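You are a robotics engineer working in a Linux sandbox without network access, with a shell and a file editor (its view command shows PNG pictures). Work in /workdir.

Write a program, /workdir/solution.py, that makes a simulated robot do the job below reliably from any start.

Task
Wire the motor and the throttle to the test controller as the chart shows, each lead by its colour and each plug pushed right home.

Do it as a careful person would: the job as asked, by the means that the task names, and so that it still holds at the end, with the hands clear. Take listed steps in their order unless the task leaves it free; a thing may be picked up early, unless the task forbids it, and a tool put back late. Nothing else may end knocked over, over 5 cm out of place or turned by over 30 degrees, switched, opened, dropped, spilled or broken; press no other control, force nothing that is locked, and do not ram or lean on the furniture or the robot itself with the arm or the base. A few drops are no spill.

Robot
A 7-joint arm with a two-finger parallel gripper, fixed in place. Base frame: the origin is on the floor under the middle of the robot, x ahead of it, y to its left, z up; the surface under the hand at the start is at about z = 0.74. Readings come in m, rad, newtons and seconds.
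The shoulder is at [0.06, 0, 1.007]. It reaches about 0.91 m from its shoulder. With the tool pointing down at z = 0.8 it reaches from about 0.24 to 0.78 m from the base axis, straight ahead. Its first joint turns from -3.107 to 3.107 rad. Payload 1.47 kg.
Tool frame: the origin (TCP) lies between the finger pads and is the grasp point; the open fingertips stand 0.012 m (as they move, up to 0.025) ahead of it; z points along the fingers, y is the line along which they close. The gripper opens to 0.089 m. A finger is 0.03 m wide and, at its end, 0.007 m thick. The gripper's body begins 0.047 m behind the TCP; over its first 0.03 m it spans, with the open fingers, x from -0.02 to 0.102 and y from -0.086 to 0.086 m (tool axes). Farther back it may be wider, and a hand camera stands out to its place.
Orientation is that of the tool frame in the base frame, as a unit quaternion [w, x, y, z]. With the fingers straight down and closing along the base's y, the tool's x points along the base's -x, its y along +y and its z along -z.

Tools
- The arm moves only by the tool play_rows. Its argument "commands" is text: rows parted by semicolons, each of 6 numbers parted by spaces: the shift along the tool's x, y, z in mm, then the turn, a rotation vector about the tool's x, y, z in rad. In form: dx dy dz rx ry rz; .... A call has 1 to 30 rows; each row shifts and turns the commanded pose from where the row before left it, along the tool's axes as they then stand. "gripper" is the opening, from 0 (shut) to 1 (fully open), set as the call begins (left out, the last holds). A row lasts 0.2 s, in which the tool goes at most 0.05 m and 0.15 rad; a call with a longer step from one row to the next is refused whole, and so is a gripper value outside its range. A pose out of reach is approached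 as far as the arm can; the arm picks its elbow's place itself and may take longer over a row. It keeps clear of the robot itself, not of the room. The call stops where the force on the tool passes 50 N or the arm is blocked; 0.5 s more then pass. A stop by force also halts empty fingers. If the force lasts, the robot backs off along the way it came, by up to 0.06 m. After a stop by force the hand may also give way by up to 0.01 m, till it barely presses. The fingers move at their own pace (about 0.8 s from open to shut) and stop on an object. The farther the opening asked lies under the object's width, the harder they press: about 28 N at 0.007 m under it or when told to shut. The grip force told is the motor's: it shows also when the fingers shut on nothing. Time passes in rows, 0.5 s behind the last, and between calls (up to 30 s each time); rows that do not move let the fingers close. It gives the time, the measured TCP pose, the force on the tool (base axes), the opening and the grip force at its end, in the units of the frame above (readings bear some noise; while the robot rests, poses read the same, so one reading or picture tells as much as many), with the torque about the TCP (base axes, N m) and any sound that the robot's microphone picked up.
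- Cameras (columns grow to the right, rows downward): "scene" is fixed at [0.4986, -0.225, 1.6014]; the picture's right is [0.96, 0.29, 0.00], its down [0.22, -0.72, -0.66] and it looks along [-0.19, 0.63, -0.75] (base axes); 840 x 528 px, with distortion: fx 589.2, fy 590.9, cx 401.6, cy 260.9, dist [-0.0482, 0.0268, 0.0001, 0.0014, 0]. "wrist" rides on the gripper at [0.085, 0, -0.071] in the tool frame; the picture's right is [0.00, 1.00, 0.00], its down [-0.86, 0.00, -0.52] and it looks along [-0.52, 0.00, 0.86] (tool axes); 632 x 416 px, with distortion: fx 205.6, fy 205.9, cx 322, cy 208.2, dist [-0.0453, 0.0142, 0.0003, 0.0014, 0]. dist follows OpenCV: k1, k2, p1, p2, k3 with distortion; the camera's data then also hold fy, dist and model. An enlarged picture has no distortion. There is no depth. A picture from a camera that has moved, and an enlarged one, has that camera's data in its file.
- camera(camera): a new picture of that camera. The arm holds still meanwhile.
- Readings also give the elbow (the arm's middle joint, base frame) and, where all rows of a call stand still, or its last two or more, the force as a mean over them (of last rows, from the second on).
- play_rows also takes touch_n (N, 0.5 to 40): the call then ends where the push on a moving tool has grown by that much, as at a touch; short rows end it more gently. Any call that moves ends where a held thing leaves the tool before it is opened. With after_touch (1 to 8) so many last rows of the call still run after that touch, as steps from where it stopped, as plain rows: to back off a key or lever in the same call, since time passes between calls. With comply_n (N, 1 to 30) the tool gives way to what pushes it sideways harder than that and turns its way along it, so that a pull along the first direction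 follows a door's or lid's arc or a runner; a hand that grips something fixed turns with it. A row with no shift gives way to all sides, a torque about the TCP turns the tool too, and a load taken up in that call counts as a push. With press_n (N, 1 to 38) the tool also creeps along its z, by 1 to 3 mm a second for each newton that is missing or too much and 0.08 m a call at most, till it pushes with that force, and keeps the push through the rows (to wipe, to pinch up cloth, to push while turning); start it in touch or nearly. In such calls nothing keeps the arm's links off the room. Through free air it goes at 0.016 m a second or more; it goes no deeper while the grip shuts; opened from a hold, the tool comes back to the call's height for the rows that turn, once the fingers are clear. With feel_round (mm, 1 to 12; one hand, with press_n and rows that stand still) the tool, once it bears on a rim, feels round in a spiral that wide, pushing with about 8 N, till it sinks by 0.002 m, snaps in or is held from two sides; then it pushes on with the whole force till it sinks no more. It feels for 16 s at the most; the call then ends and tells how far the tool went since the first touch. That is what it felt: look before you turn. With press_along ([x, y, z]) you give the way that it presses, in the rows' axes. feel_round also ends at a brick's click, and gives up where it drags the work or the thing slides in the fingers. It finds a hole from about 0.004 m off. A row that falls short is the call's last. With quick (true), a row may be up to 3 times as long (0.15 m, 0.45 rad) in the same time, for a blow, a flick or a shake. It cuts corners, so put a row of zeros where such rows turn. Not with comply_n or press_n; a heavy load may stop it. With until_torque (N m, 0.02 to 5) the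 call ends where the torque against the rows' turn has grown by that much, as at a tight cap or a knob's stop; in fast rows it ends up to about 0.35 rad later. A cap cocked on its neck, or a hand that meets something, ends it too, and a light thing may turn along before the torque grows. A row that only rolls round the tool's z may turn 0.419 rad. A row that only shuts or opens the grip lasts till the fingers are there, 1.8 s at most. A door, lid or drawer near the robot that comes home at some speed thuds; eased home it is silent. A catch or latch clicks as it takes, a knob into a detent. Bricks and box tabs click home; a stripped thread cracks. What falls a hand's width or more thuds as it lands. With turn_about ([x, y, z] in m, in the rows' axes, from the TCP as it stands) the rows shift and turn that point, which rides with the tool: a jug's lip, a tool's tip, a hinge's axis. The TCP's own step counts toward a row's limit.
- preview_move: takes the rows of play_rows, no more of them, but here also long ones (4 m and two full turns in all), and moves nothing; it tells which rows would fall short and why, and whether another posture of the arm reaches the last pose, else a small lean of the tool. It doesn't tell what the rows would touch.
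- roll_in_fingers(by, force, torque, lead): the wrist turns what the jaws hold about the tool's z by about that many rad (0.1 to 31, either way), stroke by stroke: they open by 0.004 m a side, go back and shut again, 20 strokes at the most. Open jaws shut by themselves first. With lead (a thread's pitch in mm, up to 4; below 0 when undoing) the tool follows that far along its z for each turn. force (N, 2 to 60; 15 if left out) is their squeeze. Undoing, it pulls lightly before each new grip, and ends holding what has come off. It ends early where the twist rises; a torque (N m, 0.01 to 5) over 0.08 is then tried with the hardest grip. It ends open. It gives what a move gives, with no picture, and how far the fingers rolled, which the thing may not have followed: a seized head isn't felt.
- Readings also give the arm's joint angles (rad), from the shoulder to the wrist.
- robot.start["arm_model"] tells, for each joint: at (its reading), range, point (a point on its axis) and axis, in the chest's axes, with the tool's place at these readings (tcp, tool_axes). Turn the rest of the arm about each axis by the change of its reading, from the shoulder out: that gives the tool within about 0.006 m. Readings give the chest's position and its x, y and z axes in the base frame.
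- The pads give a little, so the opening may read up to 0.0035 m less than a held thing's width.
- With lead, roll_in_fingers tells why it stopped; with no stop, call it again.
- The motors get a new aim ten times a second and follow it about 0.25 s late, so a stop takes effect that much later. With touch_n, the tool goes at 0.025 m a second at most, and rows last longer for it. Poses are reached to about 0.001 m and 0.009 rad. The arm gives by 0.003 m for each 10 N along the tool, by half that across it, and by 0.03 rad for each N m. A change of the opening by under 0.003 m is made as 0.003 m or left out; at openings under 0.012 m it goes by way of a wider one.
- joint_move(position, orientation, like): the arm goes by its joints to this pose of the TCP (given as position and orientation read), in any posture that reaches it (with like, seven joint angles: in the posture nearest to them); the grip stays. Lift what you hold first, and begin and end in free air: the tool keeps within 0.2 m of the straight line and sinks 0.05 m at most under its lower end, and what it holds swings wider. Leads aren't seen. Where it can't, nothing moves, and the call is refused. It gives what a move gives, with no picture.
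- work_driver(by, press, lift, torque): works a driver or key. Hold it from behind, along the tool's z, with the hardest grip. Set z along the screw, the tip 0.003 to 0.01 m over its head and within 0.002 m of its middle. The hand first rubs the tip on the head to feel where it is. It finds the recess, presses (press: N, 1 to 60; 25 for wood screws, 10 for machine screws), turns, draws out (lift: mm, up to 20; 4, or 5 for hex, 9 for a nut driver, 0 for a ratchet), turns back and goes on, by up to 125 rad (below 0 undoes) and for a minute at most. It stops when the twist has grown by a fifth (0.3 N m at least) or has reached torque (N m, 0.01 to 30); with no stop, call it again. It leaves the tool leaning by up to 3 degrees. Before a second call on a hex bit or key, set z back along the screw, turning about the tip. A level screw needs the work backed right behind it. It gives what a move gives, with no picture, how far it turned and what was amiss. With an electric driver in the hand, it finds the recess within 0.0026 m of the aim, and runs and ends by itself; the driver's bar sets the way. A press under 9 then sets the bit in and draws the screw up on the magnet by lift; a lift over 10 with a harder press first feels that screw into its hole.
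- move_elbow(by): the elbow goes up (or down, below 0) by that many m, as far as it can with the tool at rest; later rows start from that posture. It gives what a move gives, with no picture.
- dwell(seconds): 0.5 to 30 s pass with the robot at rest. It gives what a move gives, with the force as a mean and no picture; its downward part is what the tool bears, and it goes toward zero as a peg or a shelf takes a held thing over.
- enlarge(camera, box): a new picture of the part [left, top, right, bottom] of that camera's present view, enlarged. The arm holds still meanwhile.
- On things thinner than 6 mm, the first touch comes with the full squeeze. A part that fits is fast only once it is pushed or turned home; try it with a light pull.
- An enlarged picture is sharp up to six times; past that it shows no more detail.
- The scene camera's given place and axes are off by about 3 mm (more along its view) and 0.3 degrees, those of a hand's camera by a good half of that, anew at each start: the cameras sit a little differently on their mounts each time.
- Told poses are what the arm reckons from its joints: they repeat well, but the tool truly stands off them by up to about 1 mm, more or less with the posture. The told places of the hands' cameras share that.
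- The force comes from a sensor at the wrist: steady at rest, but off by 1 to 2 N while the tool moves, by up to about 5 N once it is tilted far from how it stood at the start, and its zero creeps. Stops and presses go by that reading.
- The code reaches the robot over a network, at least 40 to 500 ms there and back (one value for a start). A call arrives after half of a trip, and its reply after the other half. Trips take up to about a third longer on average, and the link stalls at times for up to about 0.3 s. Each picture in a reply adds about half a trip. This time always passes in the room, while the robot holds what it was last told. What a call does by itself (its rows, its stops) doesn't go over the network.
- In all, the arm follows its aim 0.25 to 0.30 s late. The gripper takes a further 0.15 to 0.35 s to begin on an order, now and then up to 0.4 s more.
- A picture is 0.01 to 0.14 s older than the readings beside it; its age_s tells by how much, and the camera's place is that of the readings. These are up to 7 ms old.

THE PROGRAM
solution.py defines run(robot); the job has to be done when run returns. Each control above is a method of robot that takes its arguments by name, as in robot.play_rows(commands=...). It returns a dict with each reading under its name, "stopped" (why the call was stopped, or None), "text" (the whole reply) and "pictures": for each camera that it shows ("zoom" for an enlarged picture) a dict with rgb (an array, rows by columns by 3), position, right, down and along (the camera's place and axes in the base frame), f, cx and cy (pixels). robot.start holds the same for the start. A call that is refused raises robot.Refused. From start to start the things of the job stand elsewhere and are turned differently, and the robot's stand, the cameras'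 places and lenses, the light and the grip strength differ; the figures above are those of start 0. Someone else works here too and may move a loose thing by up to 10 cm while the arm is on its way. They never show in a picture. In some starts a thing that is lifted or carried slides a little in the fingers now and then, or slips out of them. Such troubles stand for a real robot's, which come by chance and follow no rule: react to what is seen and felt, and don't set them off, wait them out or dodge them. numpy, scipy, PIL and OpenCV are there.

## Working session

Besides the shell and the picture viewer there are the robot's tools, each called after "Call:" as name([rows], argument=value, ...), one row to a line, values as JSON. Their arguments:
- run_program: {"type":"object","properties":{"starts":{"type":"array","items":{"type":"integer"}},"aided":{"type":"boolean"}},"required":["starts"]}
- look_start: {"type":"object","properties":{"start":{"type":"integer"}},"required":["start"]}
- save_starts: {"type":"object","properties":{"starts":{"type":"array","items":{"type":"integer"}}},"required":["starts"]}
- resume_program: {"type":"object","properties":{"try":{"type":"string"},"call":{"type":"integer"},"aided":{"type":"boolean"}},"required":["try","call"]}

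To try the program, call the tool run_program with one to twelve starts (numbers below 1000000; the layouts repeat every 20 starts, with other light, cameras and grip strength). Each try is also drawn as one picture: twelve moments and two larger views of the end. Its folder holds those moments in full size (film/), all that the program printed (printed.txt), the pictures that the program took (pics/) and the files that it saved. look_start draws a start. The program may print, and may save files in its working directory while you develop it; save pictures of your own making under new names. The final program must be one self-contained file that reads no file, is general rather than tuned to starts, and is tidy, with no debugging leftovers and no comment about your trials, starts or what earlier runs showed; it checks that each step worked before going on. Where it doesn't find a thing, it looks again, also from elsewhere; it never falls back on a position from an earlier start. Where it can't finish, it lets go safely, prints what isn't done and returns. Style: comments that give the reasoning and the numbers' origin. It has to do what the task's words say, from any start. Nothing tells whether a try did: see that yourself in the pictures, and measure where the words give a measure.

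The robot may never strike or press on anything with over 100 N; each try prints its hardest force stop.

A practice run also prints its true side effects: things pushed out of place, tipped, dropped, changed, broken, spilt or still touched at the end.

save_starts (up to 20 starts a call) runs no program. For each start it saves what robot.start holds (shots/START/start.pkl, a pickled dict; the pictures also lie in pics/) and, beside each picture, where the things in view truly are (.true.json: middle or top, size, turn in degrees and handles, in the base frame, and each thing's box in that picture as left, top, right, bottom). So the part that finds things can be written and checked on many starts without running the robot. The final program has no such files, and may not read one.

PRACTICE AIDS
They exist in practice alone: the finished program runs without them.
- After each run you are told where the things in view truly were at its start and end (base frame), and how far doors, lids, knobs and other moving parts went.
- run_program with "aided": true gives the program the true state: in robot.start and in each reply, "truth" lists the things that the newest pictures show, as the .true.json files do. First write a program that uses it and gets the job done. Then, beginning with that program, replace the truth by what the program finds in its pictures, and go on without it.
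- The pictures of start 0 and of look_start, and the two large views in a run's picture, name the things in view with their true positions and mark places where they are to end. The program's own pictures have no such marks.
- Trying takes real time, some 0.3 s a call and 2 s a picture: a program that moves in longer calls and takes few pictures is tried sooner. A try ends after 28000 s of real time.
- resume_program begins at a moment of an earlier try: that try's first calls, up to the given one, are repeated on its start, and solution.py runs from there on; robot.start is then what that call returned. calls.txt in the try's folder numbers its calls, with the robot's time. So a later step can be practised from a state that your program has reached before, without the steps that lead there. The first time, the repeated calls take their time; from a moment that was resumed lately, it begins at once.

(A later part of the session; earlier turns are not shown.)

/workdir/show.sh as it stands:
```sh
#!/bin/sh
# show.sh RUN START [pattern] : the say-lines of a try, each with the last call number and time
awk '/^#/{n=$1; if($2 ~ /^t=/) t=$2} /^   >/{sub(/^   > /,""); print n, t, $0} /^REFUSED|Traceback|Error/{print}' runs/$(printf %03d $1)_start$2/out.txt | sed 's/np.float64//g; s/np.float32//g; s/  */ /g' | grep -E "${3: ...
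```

```bash
cd /workdir && cat src/h_work.py | head -250
```

```text
class Job(Bench):
    """Plugs the leads in, one after the other."""

    def __init__(self, robot):
        super().__init__(robot)
        self.wiring = {}
        self.held = None
        self.grey = None
        self.seen = None
        self.awkward = []
        self.failures = collections.Counter()

    # ---- What to do next ----

    def free_sockets(self, colour):
        return [name for name in self.wiring[colour] if name not in self.seated]

    def home(self, held, socket, gap=0.0):
        return holding(held, self.row.socket(socket) - self.row.normal * (BODY[0] + gap), self.row.yaw)

    def direct_grasp(self, plug, socket):
        """A grasp with which the plug can go straight into its socket, or None.

        The less the hand leans, the more of the pads bears on the plug; but it has to lean to keep its camera off
        the motor's wheel, and leaning reaches farther. 2.5 degrees are kept in hand for a plug that lies tilted.
        """
        for lean in rad([15, 20, 25, 29]):
            grasp, less = grasp_pose(plug, plug.yaw, lean), grasp_pose(plug, plug.yaw, lean - rad(2.5))
            level = Plug.lying(plug.colour, [*plug.at[:2], BENCH_Z + BODY[2]], plug.yaw)
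            if self.fits(grasp) and all(self.fits(self.home(level.seen_from(pose.at, pose.axes), socket))
                                        for pose in (grasp, less)):
                return grasp
        return None

    def any_grasp(self, plug):
        """A grasp that only serves to lay the plug down elsewhere, or None."""
        poses = [grasp_pose(plug, plug.yaw + flip, rad(lean)) for lean in (8, 0, 18, 28) for flip in (0, np.pi)]
        return next((pose for pose in poses if self.fits(pose)), None)

    def is_awkward(self, plug):
        return any(colour == plug.colour and np.linalg.norm(at - plug.at) < 0.012 for colour, at in self.awkward)

    def loop(self, colour):
        """Roughly where a lead will lie once it is plugged in: both plugs, and half an ellipse of cord."""
        left, right = (SOCKETS[name] for name in self.wiring[colour])
        half, angle = (right - left) / 2, np.linspace(0, np.pi, 40)
        depth = 0.17 - 0.45 * half
        arc = np.c_[left + half - half * np.cos(angle), -0.04 - depth * np.sin(angle) ** 0.8]
        return np.vstack([arc, [[s, n] for s in (left, right) for n in (-0.005, -0.02)]])

    def next_lead(self, plugs):
        """A lead that is half done; else the first of the order in which the fewest plugs end up under a cord."""
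        for colour in plugs:
            if len(self.free_sockets(colour)) == 1 and self.failures[colour] < 6:
                return colour

        def harm(first, later):
            loop = self.loop(first)
            buried = sum(np.exp(-(np.linalg.norm(loop - self.row.local(plug.at)[:2], axis=1).min() / 0.03) ** 2)
                         for plug in plugs[later])
            return buried + 3 * sum(plug.under == later for plug in plugs[first]) + 0.3 * self.failures[first]

        table = {pair: harm(*pair) for pair in itertools.permutations(plugs, 2)}
        return min(itertools.permutations(plugs),
                   key=lambda order: sum(table[pair] for pair in itertools.combinations(order, 2)))[0]

    def next_plug(self, colour, plugs):
        """(plug, socket, the lead's other plug if it is loose).

        The left plug goes left, and first goes one that needn't pass the other: so the cord gets no twist or loop.
        """
        sockets = self.free_sockets(colour)
        if len(sockets) == 1:
            return plugs[0], sockets[0], None
        plugs = sorted(plugs, key=lambda plug: self.row.local(plug.at)[0])
        if len(plugs) == 1:
            s = self.row.local(plugs[0].at)[0]
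            return plugs[0], min(sockets, key=lambda name: abs(SOCKETS[name] - s)), None

        def cost(k):
            plug, other, socket = plugs[k], plugs[1 - k], sockets[k]
            lead_over = (SOCKETS[socket] - self.row.local(other.at)[0]) * (1 if k else -1)
            hard = plug.under or self.is_awkward(plug) or not self.direct_grasp(plug, socket)
            return 3 * (lead_over < 0) + (lead_over < 0.04) + 1.5 * bool(hard) + abs(lead_over)

        k = min((0, 1), key=cost)
        return plugs[k], sockets[k], plugs[1 - k]

    def anchor(self, colour, other):
        """Where the cord's far end is: at the seated plug's boot, or at the other loose plug."""
        for name in self.wiring[colour]:
            if name in self.seated:
                return self.row.socket(name) - self.row.normal * (2 * BODY[0] + BOOT)
        return None if other is None else other.points([-BODY[0] - BOOT, 0, 0])

    # ---- Taking and carrying a plug ----

    def look_closely(self, grasp, point):
        """A sight from straight above a point, with the hand drawn back from its grasp so as not to hide it."""
        pose = grasp.shifted(UP * 0.055 - heading(grasp.yaw) * 0.035)
        while self.room(pose) < 0.004:
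            pose = pose.shifted(UP * 0.01)
        self.travel(pose, GRIP_OPENING)
        self.arm.rest()
        sight = self.sight(point, 3)
        self.grey = sight.grey
        return sight

    def measure_lying(self, plug, grasp):
        """The plug as it lies now (somebody may have moved it), and whether a cord lies where the fingers go."""
        sight = self.look_closely(grasp, plug.at)
        near = [found for found in sight.plugs(plug.colour) if np.linalg.norm(found.at - plug.at) < 0.02]
        if not near:
            raise Trouble("the %s plug isn't where it was seen" % plug.colour)
        fit = fit_lying(sight.view, near[0], sight.grey)
        say("lying", plug.colour, self.row.local(fit.at).round(4), np.degrees(turn_vector(turn(-UP * self.row.yaw) @ fit.axes)).round(1), round(near[0].support, 2), round(fit.support, 2), round(fit.filled, 2))
        plug = fit if fit.support > 0.55 else near[0]
        plug.under = sight.cover(plug)
        beside = plug.points(corners(np.arange(-0.028, 0.017, 0.002), np.arange(-0.021, 0.022, 0.002), (-0.005,)))
        return plug, (sight.read(sight.others(plug.colour), beside) > 0.5).sum() > 4

    def descend(self, pose, width):
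        """Down to a pose, feeling the last 18 mm; returns how far above it the fingers were stopped."""
        arm = self.arm
        self.travel(pose.shifted(UP * 0.018), width)
        arm.settle(pose.shifted(UP * 0.018))
        if arm.go(pose, step=0.003, touch_n=2.5):
            arm.shift(UP * 0.001)
        return arm.at[2] - pose.at[2]

    def take(self, plug, grasp, crowded):
        """Grips and lifts a plug. Beside a cord the fingertips stay 4.5 mm up, so that they close above it."""
        arm = self.arm
        self.awkward.append((plug.colour, plug.at))
        if self.descend(grasp.shifted(UP * 0.0037 * crowded), GRIP_OPENING) + 0.0037 * crowded > 0.0065:
            raise Trouble("something lies beside the %s plug" % plug.colour)
        arm.grip(0)
        if arm.width > 0.016 and arm.at[2] < grasp.at[2] + 0.003:
            arm.grip(GRIP_OPENING)
            arm.go(grasp.shifted(UP * 0.0045))
            arm.grip(0)
        say("width", arm.width, "crowded", crowded, "height", round(arm.at[2] - grasp.at[2], 4))
        if not 0.011 < arm.width < 0.016:
            raise Trouble("the fingers didn't close on the %s plug alone" % plug.colour)
        self.held = Plug.lying(plug.colour, plug.at, plug.yaw).seen_from(arm.at, arm.axes)
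        # The pads have centred the plug and squared it to themselves.
        facing = 0 if np.cos(plug.yaw - grasp.yaw) > 0 else np.pi
        self.held = Plug(plug.colour, self.held.at * [1, 0, 1], arm.axes.T @ turn(UP * (arm.pose.yaw + facing)))
        self.carry(arm.pose.shifted(UP * (CARRY_H - BODY[2])))
        self.measure_held()
        self.awkward.pop()

    def carry(self, *poses):
        """Moves the held plug, and stops before a snagged cord could pull another plug out."""
        arm = self.arm
        stopped = arm.go(*poses, step=0.01, touch_n=SNAG_N)
        if arm.width < 0.011:
            colour, self.held = self.held.colour, None
            raise Trouble("the %s plug slipped out of the fingers" % colour)
        if np.linalg.norm(arm.at - poses[-1].at) > 0.005:
            raise Trouble("the %s lead couldn't be carried on (%s)" % (self.held.colour, stopped))

    def measure_held(self):
        """Finds how the plug sits between the pads."""
        arm = self.arm
        guess = self.held.carried_by(arm.at, arm.axes)
        view = arm.look(guess.points([0.004, 0, 0]), 5)
        fit = fit_held(view, guess, self.grey)
        change = fit.seen_from(guess.at, guess.axes)
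        say("held", (change.at * 1000).round(1), np.degrees(turn_vector(change.axes)).round(1), round(fit.support, 2), round(fit.filled, 2))
        if fit.support < 0.45 or fit.filled < 0.5:
            raise Trouble("the %s plug doesn't show clearly in the fingers" % guess.colour)
        self.held = fit.seen_from(arm.at, arm.axes)

    def way_to(self, goal, lanes):
        """Level corners of a way for the held plug: out to a lane along the row, turning there, and in again."""
        start, outline = self.arm.pose, self.held.points(corners((-0.023, 0.029), (-0.008, 0.008), (-0.007,)))

        def in_lane(pose, n):
            here = self.row.local(pose.at + pose.axes @ self.held.at)[1]
            return pose.shifted(self.row.normal * min(0.0, n - here))

        def clear(pose):
            plug_room = distance_to_things(self.row.local(pose.at + outline @ pose.axes.T), self.seated).min()
            return min(self.room(pose, 0.015), plug_room - 0.002) if in_reach(pose) else -1.0

        ways = [[in_lane(start, n), in_lane(goal, n), goal] for n in lanes]
        rooms = []
        for way in ways:
            rooms.append(min(clear(pose) for a, b in zip([start] + way, way) for pose in a.toward(b, 0.01)))
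            if rooms[-1] > min(0.004, clear(start) - 0.0005, clear(goal) - 0.0005):
                return way
        if max(rooms) < -0.002:
            raise Trouble("there is no free way for the %s plug" % self.held.colour)
        return ways[int(np.argmax(rooms))]

    def let_go(self):
        """Lowers a held plug until it touches, opens the fingers a little and rises clear of the leads."""
        arm = self.arm
        if self.held is not None and arm.width > 0.011:
            now = self.held.carried_by(arm.at, arm.axes)
            s, n, _ = self.row.local(now.at)
            back = max(0.0, n + 0.10) if abs(s) < 0.33 and now.at[2] > BENCH_Z + 0.02 else 0.0
            low = arm.pose.shifted(UP * (BENCH_Z + BODY[2] + 0.002 - now.at[2]) - self.row.normal * back)
            while self.room(low) < 0 and low.at[2] < arm.at[2]:
                low = low.shifted(UP * 0.004)
            if back > 0.002:
                arm.shift(-self.row.normal * back, step=0.01, touch_n=SNAG_N)
            arm.shift(UP * (low.at[2] - arm.at[2]), step=0.005, touch_n=3)
        self.held = None
        if arm.width < CORD_OPENING:
            arm.grip(GRIP_OPENING)
        if arm.at[2] < BENCH_Z + 0.088:
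            arm.go(arm.pose.raised_to(0.09), step=0.02)

    # ---- Plugging in ----

    def depth(self):
        """How far the held plug's face is from the panel, if it hasn't slid in the fingers."""
        return -self.row.local(self.held.carried_by(self.arm.at, self.arm.axes).points([BODY[0], 0, 0]))[1]

    def press(self, force, **options):
        along = [float(v) for v in self.row.normal @ self.arm.axes]
        self.arm.rest(2 if options else 8, press_n=force, press_along=along, **options)
        say("pressed", force, "gap", round(self.depth() * 1000, 1) if self.held else None, self.arm.sounds, (self.arm.force @ self.row.axes).round(1))

    def relax(self):
        """Backs off until the hand no longer pushes: the arm gives about 0.15 mm for each newton."""
        for _ in range(4):
            push = -self.arm.force @ self.row.normal
            if push > 5:
                self.arm.play([np.r_[-self.row.normal @ self.arm.axes * 0.15 * (push - 2), 0, 0, 0]])

    def insert(self, socket, dragging):
        """Carries the held plug to its socket and pushes it in; returns whether it was heard to snap."""
        arm, row, pin = self.arm, self.row, PIN[self.held.colour]
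        above = UP * (CARRY_H - SOCKET_H)
        if not self.fits(self.home(self.held, socket)):
            raise Trouble("the %s plug sits too far askew in the fingers" % self.held.colour)
        lanes = (-0.15, -0.18, -0.12, -0.21) if dragging else (-0.06, -0.09, -0.12, -0.15, -0.18, -0.21)
        self.carry(*self.way_to(self.home(self.held, socket, 0.032).shifted(above), lanes))
        for aside in ([0, 0, 0], [0, 0, 0.002], [0, 0, -0.002]):
            self.measure_held()
            if not self.fits(self.home(self.held, socket)):
                raise Trouble("the %s plug has slid in the fingers" % self.held.colour)
            before = self.home(self.held, socket, pin + 0.003).shifted(aside)
            self.carry(before.shifted(-row.normal * 0.004), before)
            arm.settle(before)
```

```bash
cd /workdir && cat src/h_work.py | tail -n +251
```

```text
            arm.sounds = ""
            arm.go(before.shifted(row.normal * (pin + 0.001)), step=0.001, touch_n=4)
            say("touch gap", round(self.depth() * 1000, 1), arm.sounds)
            self.press(26, feel_round=4)
            if "snap" not in arm.sounds and self.depth() < pin - 0.002:
                self.press(38)
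            inside = "snap" in arm.sounds or self.depth() < pin - 0.004
            self.relax()
            if inside:
                return "snap" in arm.sounds
            arm.shift(row.normal * (self.depth() - 0.032), step=0.005)
            self.carry(self.home(self.held, socket, 0.032).shifted(above))
        raise Trouble("the %s plug doesn't go into %s" % (self.held.colour, socket))

    def gap_at(self, socket, colour):
        """How far a plug stands out of a socket, seen from straight above it; None if there is none."""
        guess = Plug.lying(colour, self.row.socket(socket) - self.row.normal * BODY[0], self.row.yaw)
        self.station(SOCKETS[socket], -0.035, 0.19, 20, width=GRIP_OPENING)
        fit = fit_seated(self.arm.look(guess.at, 5), guess, self.grey)
        say("seated", socket, (fit.seen_from(guess.at, guess.axes).at * 1000).round(1), round(fit.support, 2), round(fit.filled, 2))
        return -fit.seen_from(guess.at, guess.axes).at[0] if fit.support > 0.45 and fit.filled > 0.5 else None

    def push_home(self, socket, colour, gap):
        """Pushes on the back of a plug's body with the fingers round its boot, where nothing can slide."""
        arm, row = self.arm, self.row
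        lean = rad(25)
        front = FINGER_HALF * np.cos(lean) + FINGER_TIP * np.sin(lean)
        drop = FINGER_TIP * np.cos(lean) - FINGER_HALF * np.sin(lean)
        at = row.socket(socket) - row.normal * (gap + 2 * BODY[0] + 0.003 + front) + UP * (drop - 0.001)
        self.descend(Pose(at, row.yaw, lean), CORD_OPENING)
        arm.grip(0.009)
        arm.sounds = ""
        arm.shift(row.normal * 0.005, step=0.001, touch_n=4)
        self.press(38)
        self.relax()
        snapped = "snap" in arm.sounds
        arm.grip(CORD_OPENING)
        arm.shift(-row.normal * 0.002)
        self.let_go()
        return snapped

    def confirm(self, socket, colour, snapped):
        """Looks at a plug in its socket, and pushes it again unless it has snapped in and sits flush."""
        self.seated[socket] = colour
        for pushes in range(3):
            gap = self.gap_at(socket, colour)
            if gap is None:
                break
            if gap < 0.0015 and (snapped or pushes):
                return
            if pushes < 2:
                snapped = self.push_home(socket, colour, max(gap, 0.0))
        if gap is None:
            del self.seated[socket]
        raise Trouble("the %s plug isn't home in %s" % (colour, socket))

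    # ---- Clearing an awkward plug ----

    def merit(self, plug, socket, other):
        """How well a plug would lie: None unless it could be plugged in from there, else more for more room."""
        s, n, _ = self.row.local(plug.at)
        if n < -0.21 or abs(s) > 0.46:
            return None
        # Stiff cord doesn't land quite as reckoned, so the grasp has to work 12 mm nearer to the boxes as well.
        nearer = self.row.normal * 0.012 - self.row.axes[:, 0] * 0.012 * np.sign(s)
        if not all(self.direct_grasp(Plug(plug.colour, plug.at + by, plug.axes), socket) for by in (nearer, 0 * nearer)):
            return None
        gap = self.seen.gap(plug.colour, plug.points([[x, 0, 0] for x in (-0.022, -0.011, 0, 0.011)]))
        crossed = other is not None and (s > self.row.local(other.at)[0]) == (socket == self.wiring[plug.colour][0])
        near_other = other is not None and np.linalg.norm(other.at - plug.at) < 0.045
        return min(gap, 0.03) / 0.015 - 0.3 * abs(wrap(plug.yaw - self.row.yaw)) - 1.5 * crossed - 2 * near_other

    def lay_down(self, socket, other):
        """Lays the held plug on the best free place nearby, pointing toward the boxes as far as may be."""
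        arm, colour = self.arm, self.held.colour
        now, anchor, options = self.held.carried_by(arm.at, arm.axes), self.anchor(colour, other), []
        for step in lattice((self.row.axes[:, 0], 0.12, 0.03), (self.row.normal, 0.15, 0.03)):
            for yaw in self.row.yaw + rad([0, -35, 35, -70, 70]):
                plug = Plug.lying(colour, [*(now.at + step)[:2], BENCH_Z + BODY[2]], yaw)
                taut = anchor is not None and np.linalg.norm(plug.points([-0.06, 0, 0]) - anchor) > CORD_LENGTH - 0.10
                pose = holding(self.held, plug.at + UP * 0.001, yaw)
                if not taut and self.row.local(plug.at)[1] < -0.06 and self.fits(pose):
                    merit = self.merit(plug, socket, other)
                    if merit is not None:
                        options.append((merit - 5 * np.linalg.norm(step), pose))
        if options:
            pose = max(options, key=lambda option: option[0])[1]
            self.carry(*self.way_to(pose.shifted(UP * (CARRY_H - BODY[2])), (0.2, -0.09, -0.12, -0.15, -0.18)))
            arm.go(pose, step=0.005, touch_n=3)
        self.let_go()

    def plan_drag(self, plug, socket, other):
        """(point of the cord, grasp, shift) for the pull that should leave the plug lying best, or None."""
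        cord, options = self.seen.cord(plug), []
        fixed = self.anchor(plug.colour, None)
        chain = np.vstack([plug.points([BODY[0], 0, 0]), cord])[:, :2]
        for k in range(5, len(cord) - 2, 3):
            along = cord[k - 2] - cord[k + 2]
            yaw, point = np.arctan2(along[1], along[0]), np.r_[cord[k][:2], BENCH_Z + 0.002]
            grasps = [cord_grasp(point, yaw + flip, rad(lean)) for lean in (0, 14, 28) for flip in (0, np.pi)]
            grasp = next((pose for pose in grasps if self.fits(pose, CORD_OPENING)), None)
            crowding = self.seen.gap(plug.colour, cord[k - 2:k + 3])
            if grasp is None or crowding < 0.009 or any(np.linalg.norm(at - point) < 0.012 for _, at in self.awkward):
                continue
            for angle, length in itertools.product(rad([0, -25, 25, -50, 50, -75, 75]), (0.04, 0.07, 0.10, 0.14, 0.18)):
                shift = -heading(yaw + angle) * length
                s, n, _ = self.row.local(point + shift)
                slack = np.inf if fixed is None else CORD_LENGTH - 0.006 * k - np.linalg.norm(point + shift - fixed)
                way = grasp.toward(grasp.shifted(shift), 0.03)
                if n < -0.27 or abs(s) > 0.5 or slack < 0.05 or not all(self.fits(p, CORD_OPENING) for p in way):
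                    continue
                front, boot = trail(chain[:k + 2], shift[:2])[:2]
                ahead = np.arctan2(*(front - boot)[::-1])
                after = Plug.lying(plug.colour, np.r_[front, BENCH_Z + BODY[2]] - heading(ahead) * BODY[0], ahead)
                merit = self.merit(after, socket, other)
                if merit is None:
                    # No single pull may do; then any that brings the plug toward the free bench is a step on.
                    goal = self.row.base([np.clip(SOCKETS[socket], -0.25, 0.25), -0.13, 0])
                    merit = -3 + 15 * (np.linalg.norm(plug.at - goal) - np.linalg.norm(after.at - goal))
                score = merit + min(crowding, 0.022) / 0.015 - 3 * length - 0.02 * k - 0.3 * abs(angle)
                options.append((score, point, grasp, shift))
        return max(options, key=lambda option: option[0])[1:] if options else None

    def drag(self, colour, point, grasp, shift):
        """Pinches the cord and draws it over the bench, and the plug behind it."""
        arm = self.arm
        self.awkward.append((None, point))
        sight = self.look_closely(grasp, point)
        side, offsets = grasp.axes[:, 1], np.arange(-0.012, 0.0121, 0.0005)
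        strip = point + offsets[:, None, None] * side + np.linspace(-0.008, 0.008, 9)[:, None] * heading(grasp.yaw)
        profile = ndimage.gaussian_filter1d(sight.read(sight.own[colour], strip).mean(1), 2)
        say("drag", colour, self.row.local(point).round(3), (shift @ self.row.axes).round(3), round(profile.max(), 2), offsets[profile.argmax()])
        if profile.max() < 0.4:
            raise Trouble("the %s cord isn't where it was seen" % colour)
        grasp = grasp.shifted(side * offsets[profile.argmax()])
        self.descend(grasp.shifted(-UP * 0.002), CORD_OPENING)
        arm.grip(0)
        say("cord width", arm.width, round(arm.at[2] - grasp.at[2], 4))
        if not 0.001 < arm.width < 0.0065:
            raise Trouble("the fingers didn't close on the %s cord alone" % colour)
        start = arm.pose.shifted(UP * 0.016)
        arm.go(start, start.shifted(shift), step=0.01, touch_n=SNAG_N)
        arm.shift(-UP * 0.010, step=0.005, touch_n=3)
        self.let_go()

    # ---- The whole job ----

    def work_on(self, colour, plugs):
        """One step for a lead: plug one end in or, if that can't be done as it lies, shift it."""
        plug, socket, other = self.next_plug(colour, plugs)
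        say("next", colour, socket, self.row.local(plug.at).round(3), round(np.degrees(wrap(plug.yaw - self.row.yaw))), plug.under, self.is_awkward(plug))
        grasp = self.direct_grasp(plug, socket) or self.any_grasp(plug)
        if grasp and not self.is_awkward(plug):
            plug, crowded = self.measure_lying(plug, grasp)
            direct = self.direct_grasp(plug, socket)
            grasp = direct or self.any_grasp(plug)
            if grasp and not plug.under:
                self.take(plug, grasp, crowded)
                if not direct or not self.fits(self.home(self.held, socket)):
                    return self.lay_down(socket, other)
                dragging = other is not None and np.linalg.norm(other.at - self.row.socket(socket)) > 0.3
                snapped = self.insert(socket, dragging)
                self.held = None
                self.let_go()
                return self.confirm(socket, colour, snapped)
        pull = self.plan_drag(plug, socket, other)
        if pull is None:
            self.awkward.clear()
            raise Trouble("neither the %s plug nor its cord can be taken" % colour)
        return self.drag(colour, *pull)

    def check_all(self):
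        """Looks at each socket once more, since a later cord may have tugged at an earlier plug."""
        for socket, colour in sorted(self.seated.items(), key=lambda item: SOCKETS[item[0]]):
            self.confirm(socket, colour, True)

    def wire(self):
        """Returns whether all ten plugs were seen to be home."""
        self.find_boxes()
        self.calibrate()
        self.measure_sockets()
        self.wiring = self.read_wiring()
        # Ten plugs take ten steps; the rest is for clearing awkward plugs and for second tries.
        for _ in range(40):
            wanted = {colour: len(self.free_sockets(colour)) for colour in self.wiring if self.free_sockets(colour)}
            colour = None
            try:
                if not wanted:
                    self.check_all()
                    return True
                self.seen = self.survey(wanted)
                plugs = {name: self.seen.plugs[name][:count] for name, count in wanted.items() if self.seen.plugs[name]}
                say("survey", {c: [(self.row.local(p.at)[:2].round(2).tolist(), round(p.support, 2)) for p in v] for c, v in plugs.items()})
                if not plugs:
                    raise Trouble("no loose plug is in sight")
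                colour = self.next_lead(plugs)
                self.work_on(colour, plugs[colour])
            except (Trouble, self.arm.robot.Refused) as trouble:
                print("Trying again: %s." % trouble)
                say("TROUBLE", trouble)
                self.failures[colour] += 1
                self.let_go()
        return False


def cord_grasp(point, yaw, lean):
    """The pads' lowest edge on the bench at a point of a cord."""
    pose = Pose(point, yaw, lean)
    lowest = pose.axes @ [-FINGER_HALF if lean else 0.0, 0, FINGER_TIP]
    return pose.shifted(-lowest + UP * (BENCH_Z - point[2]))


def trail(chain, shift):
    """A chain of points after its last one is drawn along a shift, each following the one before it."""
    chain, links = chain.copy(), np.linalg.norm(np.diff(chain, axis=0), axis=1)
    for _ in range(12):
        chain[-1] += shift / 12
        for k in reversed(range(len(links))):
            away = chain[k] - chain[k + 1]
            chain[k] = chain[k + 1] + away * links[k] / (np.hypot(*away) + 1e-9)
    return chain


def run(robot):
    job = Job(robot)
    try:
        done = job.wire()
    except (Trouble, robot.Refused) as trouble:
        print("Giving up: %s." % trouble)
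        done = False
    if job.row is not None:
        job.let_go()
        job.arm.go(job.arm.pose.raised_to(0.28))
    if done:
        print("All ten plugs are home.")
    else:
        print("Not done. Sockets not seen to be wired: %s." % ", ".join(name for name in SOCKETS if name not in job.seated))
```

```bash
cd /workdir && ./show.sh 8 0 . 170 | grep -v survey
```

```text
#5 t=5.7 camera [ 2.98 -0.59 0.37] [3.66487865e-05 9.76986644e-05]
#23 t=22.8 row 8.770543481502093 [0.34885229 0.51583243 0.73953136] 45.00516381806794 16 7.596251125565179e-05
#32 t=35.8 next yellow A [-0.088 -0.082 0.007] 27 None False
#35 t=40.1 lying yellow [-0.0885 -0.0823 0.0082] [ 0.4 -0.8 29.2] 1.0 0.9 1.0
#39 t=47.2 width 0.0152 crowded False height 0.0
#41 t=50.2 held [ 0. 0.3 -1.3] [-0. 0.1 -0.2] 0.65 1.0
#43 t=55.0 held [-1.1 -0.2 0. ] [0.1 0.2 0.1] 0.66 1.0
#48 t=64.2 touch gap 6.7 
#49 t=81.6 pressed 26 gap 1.8 [ 1.4 -7.1 0.4]
#50 t=83.8 pressed 38 gap -1.8 snap [ 7. -38.7 12.8]
#59 t=93.7 seated A [ 0.2 -0.1 0.2] 0.77 1.0
#68 t=106.8 next yellow U [-0.158 -0.122 0.007] 30 None False
#71 t=112.2 lying yellow [-0.1582 -0.1216 0.0076] [-0.4 -0. 29.5] 1.0 0.91 1.0
#77 t=120.9 width 0.0148 crowded True height 0.0044
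#79 t=124.0 held [-0.2 0.4 -0.6] [-0.1 0.2 -0.1] 0.77 1.0
#81 t=130.7 held [-0.5 -0.2 0.4] [0.1 0.1 0.3] 0.74 1.0
#84 t=137.0 touch gap 7.9 
#85 t=154.2 pressed 26 gap 3.4 [ 8.5 -12.7 8.4]
#86 t=156.4 pressed 38 gap -1.0 [ 18.7 -39.9 15. ]
#95 t=166.2 seated U [-4. 0.5 -0.5] 0.91 1.0
#103 t=178.4 pressed 38 gap None [ 9.3 -37.8 7.4]
#113 t=188.4 seated U [-4.8 0.4 -0.4] 0.78 1.0
#120 t=199.6 pressed 38 gap None [ 8.3 -37.4 0. ]
#130 t=209.7 seated U [-6.8 1.4 0.1] 0.17 0.03
#130 t=209.7 TROUBLE the yellow plug isn't home in U
#139 t=222.3 next yellow U [-0.24 -0.047 0.007] 36 None False
#142 t=228.1 lying yellow [-0.2406 -0.0467 0.0081] [ 0.6 -0.3 34.7] 1.0 0.88 1.0
#148 t=237.2 width 0.0152 crowded False height -0.0007
#150 t=240.2 held [ 0.2 0.1 -0.7] [0.3 0.2 0.1] 0.73 1.0
#152 t=245.1 held [-0.9 0.1 0. ] [ 0.1 -0.1 0.2] 0.74 1.0
#157 t=253.4 touch gap 9.3 
#158 t=257.2 pressed 26 gap -0.5 snap [-0.6 -0.4 -0.4]
#163 t=262.8 seated U [0.3 0.1 0.5] 0.88 1.0
#172 t=274.8 next blue B [ 0.088 -0.054 0.007] -15 None False
#175 t=279.2 lying blue [ 0.0893 -0.0538 0.0078] [ 0.3 -0.3 -10.2] 1.0 0.92 1.0
#181 t=288.5 width 0.0148 crowded False height -0.0001
#183 t=291.5 held [ 0. 0.1 -0.7] [ 0. 0.2 -0.1] 0.76 1.0
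#185 t=297.6 held [-0.3 0.1 -0.1] [-0. -0.1 -0. ] 0.72 1.0
#190 t=305.9 touch gap 8.8 
#191 t=314.9 pressed 26 gap -0.1 snap [-0.8 -9.1 -0.5]
#199 t=322.9 seated B [0.1 0.3 0.3] 0.95 1.0
#208 t=336.7 next blue W [ 0.011 -0.039 0.007] 150 None False
#208 t=336.7 TROUBLE neither the blue plug nor its cord can be taken
#217 t=347.6 next blue W [ 0.011 -0.039 0.007] -24 None False
#220 t=353.9 drag blue [-0.005 -0.09 0.002] [-0.014 -0.038 0. ] 0.96 0.0015000000000000117
#228 t=364.5 cord width 0.002 0.0012
#241 t=385.2 next blue W [-0.004 -0.076 0.007] -21 None False
#244 t=389.9 lying blue [-0.0036 -0.0766 0.0081] [ -0.1 1.3 -17.4] 1.0 0.92 1.0
#249 t=397.9 width 0.0152 crowded False height -0.0008
#251 t=401.0 held [ 0.5 -0.1 -0.6] [ 0.2 0.2 -0.2] 0.73 1.0
#253 t=409.2 held [ 0.4 0.2 -0.2] [-0. 0. 0.] 0.7 1.0
#258 t=418.1 touch gap 6.7 
#259 t=426.6 pressed 26 gap -0.6 snap [-0.4 -0.5 -1.1]
#264 t=432.3 seated W [ 0.3 -0.1 0.4] 0.93 1.0
#273 t=444.6 next white motor HALL [ 0.087 -0.121 0.007] 3 None False
#276 t=448.8 lying white [ 0.0866 -0.1217 0.0083] [-0. -0.9 4.9] 1.0 0.91 1.0
#282 t=457.8 width 0.0152 crowded False height 0.0002
#284 t=460.8 held [-0.1 0.2 -1. ] [ 0.1 1.2 -0.3] 0.58 1.0
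#286 t=471.3 held [-0.2 -0.1 0.3] [ 0.1 -1.3 0.1] 0.65 1.0
#288 t=476.6 touch gap 10.4 
#289 t=483.1 pressed 26 gap 1.2 [-0.8 0.6 -0.8]
#290 t=485.3 pressed 38 gap -2.1 snap [ 7.5 -35.6 13. ]
#299 t=494.6 seated motor HALL [0.3 0.4 0.3] 0.91 1.0
#308 t=506.9 next white HALL [ 0.159 -0.11 0.007] -51 None False
#311 t=510.9 lying white [ 0.1626 -0.1114 0.0081] [ -0.3 -0.8 -55.5] 1.0 0.91 1.0
#317 t=520.0 width 0.0152 crowded False height 0.0003
#319 t=523.0 held [-0.3 -0.6 -1. ] [-0.1 0.2 -0.3] 0.65 1.0
#321 t=528.4 held [ 0.6 0.7 -0. ] [ 0.3 -0.3 -0.1] 0.55 1.0
#326 t=537.3 touch gap 9.1 
#327 t=540.7 pressed 26 gap 0.6 snap [-0. -0.3 -0.6]
#332 t=546.5 seated HALL [-0.9 -0. 0.7] 0.87 1.0
#341 t=558.7 next red SPEED [ 0.311 -0.079 0.007] -9 None False
#344 t=564.9 lying red [ 0.312 -0.0791 0.0077] [ 0.6 -0.3 -7.2] 1.0 0.86 1.0
#350 t=574.0 width 0.0152 crowded False height 0.0
#352 t=577.0 held [ 0.2 -0.1 -0.8] [-0.1 -0.2 -0.3] 0.7 1.0
#354 t=586.2 held [-0.1 -0.1 0.4] [-0. 0.1 0.1] 0.7 1.0
#359 t=594.6 touch gap 11.7 
#360 t=598.9 pressed 26 gap -0.5 snap [ 0.6 -0.3 -0.5]
#365 t=604.6 seated SPEED [0.3 0.1 0.2] 0.94 1.0
#374 t=616.7 next red OUT [ 0.387 -0.086 0.007] -48 None False
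#377 t=623.1 lying red [ 0.3894 -0.0879 0.0071] [ 0.4 0.6 -44.3] 1.0 0.91 1.0
#383 t=632.0 width 0.0152 crowded False height 0.0006
#385 t=635.0 held [-0.4 -0.6 -0.3] [-0.1 0.1 0. ] 0.73 1.0
#387 t=643.6 held [ 0.4 0.7 -0.1] [ 0. 0.1 -0.3] 0.76 1.0
#390 t=651.2 touch gap 5.3 
#391 t=655.5 pressed 26 gap -0.3 snap [-0.3 -0.3 -0.5]
#396 t=661.3 seated OUT [0.3 0.1 0.2] 0.94 1.0
#405 t=673.1 next green C [-0.196 -0.049 0.007] 15 None False
#408 t=676.9 lying green [-0.1968 -0.049 0.0077] [ 0.6 -0.4 13.5] 1.0 0.92 1.0
#414 t=685.9 width 0.0148 crowded False height 0.0009
#416 t=689.0 held [ 0.1 0.3 -0.6] [-0.2 0.2 -0.2] 0.72 1.0
#419 t=710.2 held [-0.4 -0.1 0.2] [ 0.2 -0.2 -0.1] 0.74 1.0
#423 t=718.0 touch gap 7.2 
#424 t=735.2 pressed 26 gap 3.6 [ 1.1 -9.8 1.9]
#425 t=737.4 pressed 38 gap -2.2 snap [ 3.5 -35.8 12. ]
#434 t=746.7 seated C [0. 0.3 0. ] 0.93 1.0
#443 t=759.6 next green V [-0.253 -0.062 0.007] 60 None False
#446 t=764.0 drag green [-0.175 -0.104 0.002] [ 0.051 -0.086 0. ] 0.96 -0.001499999999999991
#451 t=771.3 cord width 0.0032 0.0012
#464 t=792.9 next green V [-0.189 -0.132 0.007] 48 None False
#467 t=798.2 lying green [-0.1915 -0.1329 0.0076] [-0.7 0.9 51.6] 0.99 0.78 0.96
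#473 t=807.3 width 0.0152 crowded True height 0.0033
#475 t=810.3 held [-0.1 -0. -0.1] [-0.4 0. -1.1] 0.73 1.0
#477 t=815.8 held [-1.1 -0. 0.2] [-0.1 0. 0.3] 0.67 1.0
#477 t=815.8 TROUBLE the green plug has slid in the fingers
#490 t=837.3 next green V [-0.192 -0.099 0.007] 39 None False
#493 t=843.0 lying green [-0.1926 -0.0991 0.0079] [ 0.2 -0.4 39.6] 1.0 0.91 1.0
#499 t=852.1 width 0.0148 crowded False height 0.0009
#501 t=855.2 held [ 0.1 -0.2 -0.4] [-0.2 0.2 -0.1] 0.69 1.0
#503 t=859.9 held [-0.8 0.6 -0.1] [-0.1 -0.2 0.3] 0.69 1.0
#508 t=868.5 touch gap 7.7 
#509 t=885.8 pressed 26 gap 3.9 [ -0.7 -11.9 7.5]
#510 t=888.0 pressed 38 gap -2.2 snap [ 5.9 -38.2 15.4]
#520 t=899.5 seated V [0.1 0.1 0. ] 0.94 1.0
#523 t=902.2 seated U [-0.2 -0.3 0.3] 0.91 1.0
#526 t=904.8 seated V [ 0.1 0.1 -0. ] 0.93 1.0
#529 t=907.5 seated W [ 0.1 -0.2 0.1] 0.94 1.0
#532 t=910.2 seated motor HALL [0.5 0.1 0.4] 0.91 1.0
#535 t=913.1 seated A [0.1 0.1 0.2] 0.78 1.0
#538 t=915.7 seated B [-0.1 0.4 0.2] 0.86 1.0
#541 t=918.4 seated C [0.4 0.2 0.2] 0.9 1.0
#544 t=921.1 seated HALL [-1. 0.6 0.3] 0.89 1.0
#547 t=923.8 seated SPEED [0.2 0.3 0.1] 0.94 1.0
#550 t=926.7 seated OUT [0.3 0.2 0.3] 0.94 1.0
```

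```bash
cd /workdir && ./show.sh 8 2 . 170 | grep -v survey
```

```text
#5 t=7.7 camera [ 1.8 -0.48 0.81] [4.73343246e-05 6.24366994e-05]
#23 t=31.8 row 5.880417775420461 [0.56178657 0.11682665 0.740445 ] -0.15082967377169193 16 7.490910549223131e-05
#32 t=48.1 next yellow U [-0.166 -0.098 0.007] -33 None False
#35 t=53.2 lying yellow [-0.1665 -0.0981 0.0087] [ -0.2 0. -32.2] 1.0 0.88 1.0
#42 t=66.2 width 0.0151 crowded False height 0.0006
#44 t=69.5 held [-0.4 0.6 -1.5] [0.1 0.4 0.3] 0.74 1.0
#46 t=75.8 held [-0.1 -0.6 0.1] [-0. -0.1 -0.2] 0.77 1.0
#51 t=86.3 touch gap 10.1 
#52 t=97.5 pressed 26 gap 4.2 [-0.8 -0.6 -0.1]
#53 t=100.0 pressed 38 gap -1.4 snap [ 12.3 -37.2 11.1]
#62 t=112.1 seated U [-0.4 0.1 0.8] 0.8 1.0
#71 t=128.0 next yellow A [-0.098 -0.14 0.007] -39 None False
#74 t=134.5 lying yellow [-0.0984 -0.1402 0.0087] [ -0.8 -1. -34.6] 1.0 0.88 1.0
#80 t=146.1 width 0.0147 crowded False height -0.0005
#82 t=149.4 held [-0.1 0.5 -1.5] [ 0.1 0.3 -0.1] 0.72 1.0
#84 t=157.2 held [ 0. -0.3 -0. ] [-0. -0. -0.] 0.71 1.0
#89 t=168.1 touch gap 7.4 
#90 t=178.6 pressed 26 gap 0.1 snap [-0.7 -1.1 -0.3]
#95 t=185.6 seated A [-0.1 -0.7 0.5] 0.76 1.0
#104 t=202.0 next blue W [-0.107 -0.05 0.007] -27 None False
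#107 t=208.5 lying blue [-0.1079 -0.0516 0.0082] [ 0.8 1.4 -24.1] 1.0 0.91 1.0
#113 t=220.0 width 0.0151 crowded False height 0.0005
#115 t=223.3 held [-0.1 0.2 -1. ] [-0.1 0.1 -0.3] 0.69 1.0
#117 t=228.6 held [ 0.4 -0.2 0.4] [-0.1 -0.1 -0. ] 0.69 1.0
#119 t=235.5 touch gap 7.5 
#120 t=240.1 pressed 26 gap 0.7 snap [-0.9 -0. -1.2]
#125 t=247.1 seated W [-0.7 -0.1 0.4] 0.9 1.0
#134 t=263.1 next blue B [-0.035 -0.084 0.007] -30 None False
#137 t=269.2 lying blue [-0.0342 -0.0843 0.0071] [ -1.2 0.7 -23.8] 0.91 0.73 0.67
#140 t=274.3 drag blue [-0.072 -0.165 0.002] [-0.135 0.036 0. ] 0.95 0.0005000000000000109
#148 t=287.6 cord width 0.0 0.0046
#148 t=287.6 TROUBLE the fingers didn't close on the blue cord alone
#159 t=306.9 next blue B [-0.034 -0.082 0.007] -30 None False
#162 t=313.0 lying blue [-0.0344 -0.0846 0.0063] [ -0.6 2.1 -22.6] 0.92 0.56 0.67
#165 t=318.1 drag blue [-0.062 -0.15 0.002] [ 0.04 -0.092 0. ] 0.95 1.0408340855860843e-17
#173 t=331.7 cord width 0.0013 0.0045
#186 t=355.5 next blue B [-0.032 -0.085 0.007] -9 None False
#189 t=361.7 lying blue [-0.0342 -0.084 0.0075] [ 4.9 -0.6 -19.1] 0.95 0.64 0.72
#193 t=370.7 width 0.0147 crowded True height 0.0039
#195 t=374.1 held [ 0. 0.2 -1.5] [0.2 0.7 0. ] 0.54 0.67
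#196 t=379.2 TROUBLE the blue plug slipped out of the fingers
#200 t=387.3 TROUBLE the hand didn't get where it was sent (stopped in row 3: the force on the tool passed its limit at 67 N (the readings are from after the stop); the c
#210 t=404.4 next blue B [ 0.001 -0.06 0.007] -30 None False
#213 t=410.0 lying blue [ 0.0011 -0.0607 0.0081] [ 0. 2.3 -24.8] 1.0 0.91 1.0
#216 t=415.5 drag blue [-0.022 -0.109 0.002] [-0.018 -0.036 0. ] 0.95 0.0005000000000000109
#224 t=429.3 cord width 0.0032 0.0009
#237 t=453.8 next blue B [-0.015 -0.097 0.007] -33 None False
#240 t=459.9 lying blue [-0.0145 -0.0978 0.0075] [ -2.2 -0. -27.3] 1.0 0.92 1.0
#243 t=467.3 width 0.0147 crowded False height -0.0004
#245 t=470.6 held [-0.4 0.3 -1.3] [-0.2 0.1 -0.2] 0.64 1.0
#247 t=476.1 held [ 0.3 -0.3 0.5] [-0.1 0.2 -0. ] 0.69 1.0
#250 t=484.0 touch gap 8.2 
#251 t=491.8 pressed 26 gap 0.7 snap [-0.8 -0.6 -0.6]
#256 t=498.8 seated B [-0.9 -0.2 0.1] 0.92 1.0
#265 t=515.1 next white HALL [ 0.116 -0.131 0.007] 9 None False
#268 t=521.5 lying white [ 0.1148 -0.1315 0.0081] [-0.3 -1.6 10.7] 1.0 0.9 1.0
#274 t=533.0 width 0.0151 crowded False height 0.0006
#276 t=536.3 held [-2.6 -0.5 -3. ] [ -0.1 -19.8 0. ] 0.61 1.0
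#290 t=564.2 next white HALL [ 0.117 -0.132 0.007] 3 None False
#293 t=570.7 lying white [ 0.1155 -0.132 0.0079] [-0.2 -1.8 7. ] 1.0 0.83 1.0
#299 t=582.1 width 0.0147 crowded False height -0.0003
#301 t=585.4 held [ 0.5 0.1 -1.5] [-0.1 1.8 -0.2] 0.55 1.0
#303 t=591.8 held [ 0.1 -0.2 0.3] [-0.2 -0.4 -0.2] 0.59 1.0
#308 t=603.0 touch gap 8.5 
#309 t=607.2 pressed 26 gap -0.6 snap [-0.1 -1.4 0.7]
#314 t=614.4 seated HALL [-0.3 -0.4 -0.1] 0.85 1.0
#323 t=630.3 next white motor HALL [ 0.034 -0.144 0.007] 24 None False
#326 t=636.3 lying white [ 0.0329 -0.1445 0.0076] [ 0.8 -0.2 23. ] 1.0 0.92 1.0
#332 t=647.9 width 0.0147 crowded True height 0.0041
#334 t=651.2 held [ 0.4 -0.4 -0.6] [0. 0.2 0.1] 0.66 1.0
#336 t=661.2 held [0.3 0.3 0.2] [-0.1 -0. 0. ] 0.75 1.0
#338 t=668.7 touch gap 7.7 
#339 t=673.9 pressed 26 gap -0.2 snap [-0.3 -1.2 -0.6]
#344 t=680.9 seated motor HALL [-0.3 -0.4 -0. ] 0.85 1.0
#353 t=696.7 next red SPEED [ 0.256 -0.078 0.007] 9 None False
#356 t=701.4 lying red [ 0.2561 -0.0781 0.0061] [-0.7 2.5 15.6] 0.99 0.85 1.0
#362 t=713.3 width 0.0147 crowded False height -0.0004
#364 t=716.7 held [ 0.2 -0.5 -0.1] [-0. 0.7 -0. ] 0.66 1.0
#366 t=724.8 held [0.1 0.6 0.3] [ 0. -0.4 0.1] 0.64 1.0
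#370 t=734.6 touch gap 9.9 
#371 t=738.3 pressed 26 gap -0.0 snap [ 0. -1.8 0.2]
#376 t=745.3 seated SPEED [-0.7 -0. -0.4] 0.94 1.0
#385 t=761.0 next red OUT [ 0.33 -0.053 0.007] -24 None False
#388 t=768.6 lying red [ 0.3301 -0.0541 0.0069] [ 3.1 1.2 -22.1] 1.0 0.84 1.0
#394 t=780.0 width 0.0147 crowded False height 0.0001
#396 t=783.3 held [ 0.5 0.2 -0.5] [-0.1 0.4 -0.2] 0.73 1.0
#398 t=791.0 held [-0.3 -0.4 0.1] [-0.1 -0.1 0.1] 0.69 1.0
#403 t=801.8 touch gap 10.5 
#404 t=805.2 pressed 26 gap 0.8 snap [ 0.2 -2.7 0.5]
#409 t=812.1 seated OUT [-0.5 -0. -0.2] 0.95 1.0
#418 t=827.4 next green C [-0.27 -0.007 0.007] 12 None False
#421 t=837.7 drag green [-0.263 -0.077 0.002] [ 0.003 -0.07 0. ] 0.95 0.0010000000000000113
#426 t=847.3 cord width 0.0032 0.0
#439 t=875.7 next green C [-0.259 -0.077 0.007] 0 None False
#442 t=882.7 lying green [-0.2616 -0.0761 0.0067] [-2.5 1.6 1.6] 1.0 0.85 1.0
#448 t=894.5 width 0.0151 crowded False height 0.0004
#450 t=897.9 held [ 0.2 0.1 -0.3] [-0.1 0.1 -0. ] 0.7 1.0
#453 t=922.0 held [ 0.2 -0.2 -0.3] [ 0.2 -3. -0.1] 0.66 1.0
#458 t=932.7 touch gap 8.0 
#459 t=943.0 pressed 26 gap 3.5 [ 0.1 -0.4 -0.5]
#460 t=945.6 pressed 38 gap -1.8 snap [ 5.8 -37.6 10.8]
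#469 t=957.7 seated C [-0.7 -0.6 -0.2] 0.88 1.0
#478 t=973.7 next green V [-0.266 -0.051 0.007] 60 None False
#481 t=979.5 drag green [-0.22 -0.078 0.002] [ 0.04 -0.057 0. ] 0.95 -0.0009999999999999905
#488 t=992.3 cord width 0.0027 0.0023
#501 t=1017.5 next green V [-0.224 -0.106 0.007] 60 None False
#504 t=1024.1 lying green [-0.2251 -0.1065 0.0067] [-5. 2.3 59.9] 0.98 0.84 1.0
#510 t=1036.2 width 0.0147 crowded False height -0.0011
#512 t=1039.5 held [ 2.3 -0.1 9. ] [ 0.1 -24.7 -0.9] 0.54 1.0
#526 t=1067.3 next green V [-0.218 -0.137 0.007] 69 None False
#529 t=1073.7 lying green [-0.2196 -0.1383 0.0069] [-0.7 1.5 69.5] 0.98 0.87 1.0
#534 t=1084.2 width 0.0147 crowded False height 0.0006
#536 t=1087.5 held [ 0.4 -0.9 -0. ] [-0.2 2.3 -0.2] 0.67 1.0
#538 t=1093.9 held [0.6 0.5 0.3] [0.1 0.3 0.5] 0.65 1.0
#543 t=1105.0 touch gap 6.6 
#544 t=1109.4 pressed 26 gap -0.1 snap [0.6 0.5 0.5]
#549 t=1116.3 seated V [-0.2 -0.1 0. ] 0.89 1.0
#552 t=1120.2 seated U [-1.8 0.3 -0.1] 0.88 1.0
#560 t=1136.7 pressed 38 gap None [ 13. -37.8 5.7]
#570 t=1149.9 seated U [-1.3 0.3 -0.1] 0.88 1.0
#573 t=1153.8 seated V [-0.2 -0.1 -0. ] 0.94 1.0
#576 t=1157.6 seated W [-1.7 -0.2 0. ] 0.92 1.0
#584 t=1173.7 pressed 38 gap None [ 8. -36.1 5. ]
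#592 t=1185.5 seated W [-1.2 0.3 -0.5] 0.83 1.0
#595 t=1189.3 seated motor HALL [-0.5 -0.1 0.2] 0.9 1.0
#598 t=1193.4 seated A [-5.4 0.4 0. ] 0.29 0.0
#598 t=1193.4 TROUBLE the yellow plug isn't home in A
#607 t=1209.7 next yellow A [ 0.034 -0.074 0.007] 0 green False
#610 t=1215.3 lying yellow [ 0.0344 -0.0743 0.0101] [ -1.9 -10. -18.1] 1.0 0.7 1.0
#616 t=1226.9 width 0.0151 crowded True height 0.0043
#617 t=1229.9 TROUBLE the yellow plug slipped out of the fingers
#628 t=1248.5 next yellow A [ 0.028 -0.06 0.007] -15 None False
#631 t=1254.5 drag yellow [ 0.013 -0.129 0.002] [-0.045 -0.054 0. ] 0.97 -0.00049999999999999
#639 t=1267.5 cord width 0.0032 0.0071
#652 t=1293.1 next yellow A [-0.05 -0.166 0.007] -27 None False
#655 t=1299.2 lying yellow [-0.0446 -0.1645 0.0084] [1.9 0.8 3.4] 0.86 0.37 0.48
#658 t=1304.3 drag yellow [-0.1 -0.221 0.002] [-0.139 0.017 0. ] 1.0 -0.004999999999999994
#666 t=1318.0 cord width 0.0 0.0007
#666 t=1318.0 TROUBLE the fingers didn't close on the yellow cord alone
#677 t=1337.1 next yellow A [-0.039 -0.164 0.007] 33 None False
#680 t=1342.9 lying yellow [-0.0391 -0.1639 0.0056] [ 5.6 -7.5 31.7] 0.95 0.49 0.83
#680 t=1342.9 TROUBLE neither the yellow plug nor its cord can be taken
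#690 t=1361.1 next yellow A [-0.068 -0.146 0.007] 27 None False
#693 t=1367.0 lying yellow [-0.0686 -0.1457 0.0081] [ 0.2 -0.6 25.4] 1.0 0.88 1.0
#699 t=1378.6 width 0.0147 crowded True height 0.0034
#701 t=1381.9 held [-0.3 -0.6 -1.9] [-0. 0.3 -0.1] 0.72 1.0
#703 t=1389.1 held [0.4 0.7 0.1] [-0.1 0.2 0.2] 0.75 1.0
#706 t=1397.6 touch gap 6.9 
#707 t=1402.4 pressed 26 gap 0.0 snap [ 0.7 -1. 0.4]
#712 t=1409.4 seated A [-0.6 -0. 0.3] 0.87 1.0
#715 t=1414.1 seated U [-1.2 -0.2 0.1] 0.92 1.0
#718 t=1418.0 seated V [-0.5 -0.4 -0.2] 0.93 1.0
#721 t=1421.8 seated W [-1.3 -0.1 -0.4] 0.87 1.0
#724 t=1425.7 seated motor HALL [-0.5 0.1 0. ] 0.92 1.0
#727 t=1429.8 seated A [-0.5 0.2 0.4] 0.88 1.0
#730 t=1433.7 seated B [-1.2 -0. -0.4] 0.88 1.0
#733 t=1437.5 seated C [-1.1 0.6 -0.3] 0.92 1.0
#736 t=1441.3 seated HALL [-0.7 0.6 -0. ] 0.92 1.0
#739 t=1445.3 seated SPEED [-0.8 0.2 -0.4] 0.9 1.0
#742 t=1449.3 seated OUT [-0.6 0.2 -0.3] 0.87 1.0
```

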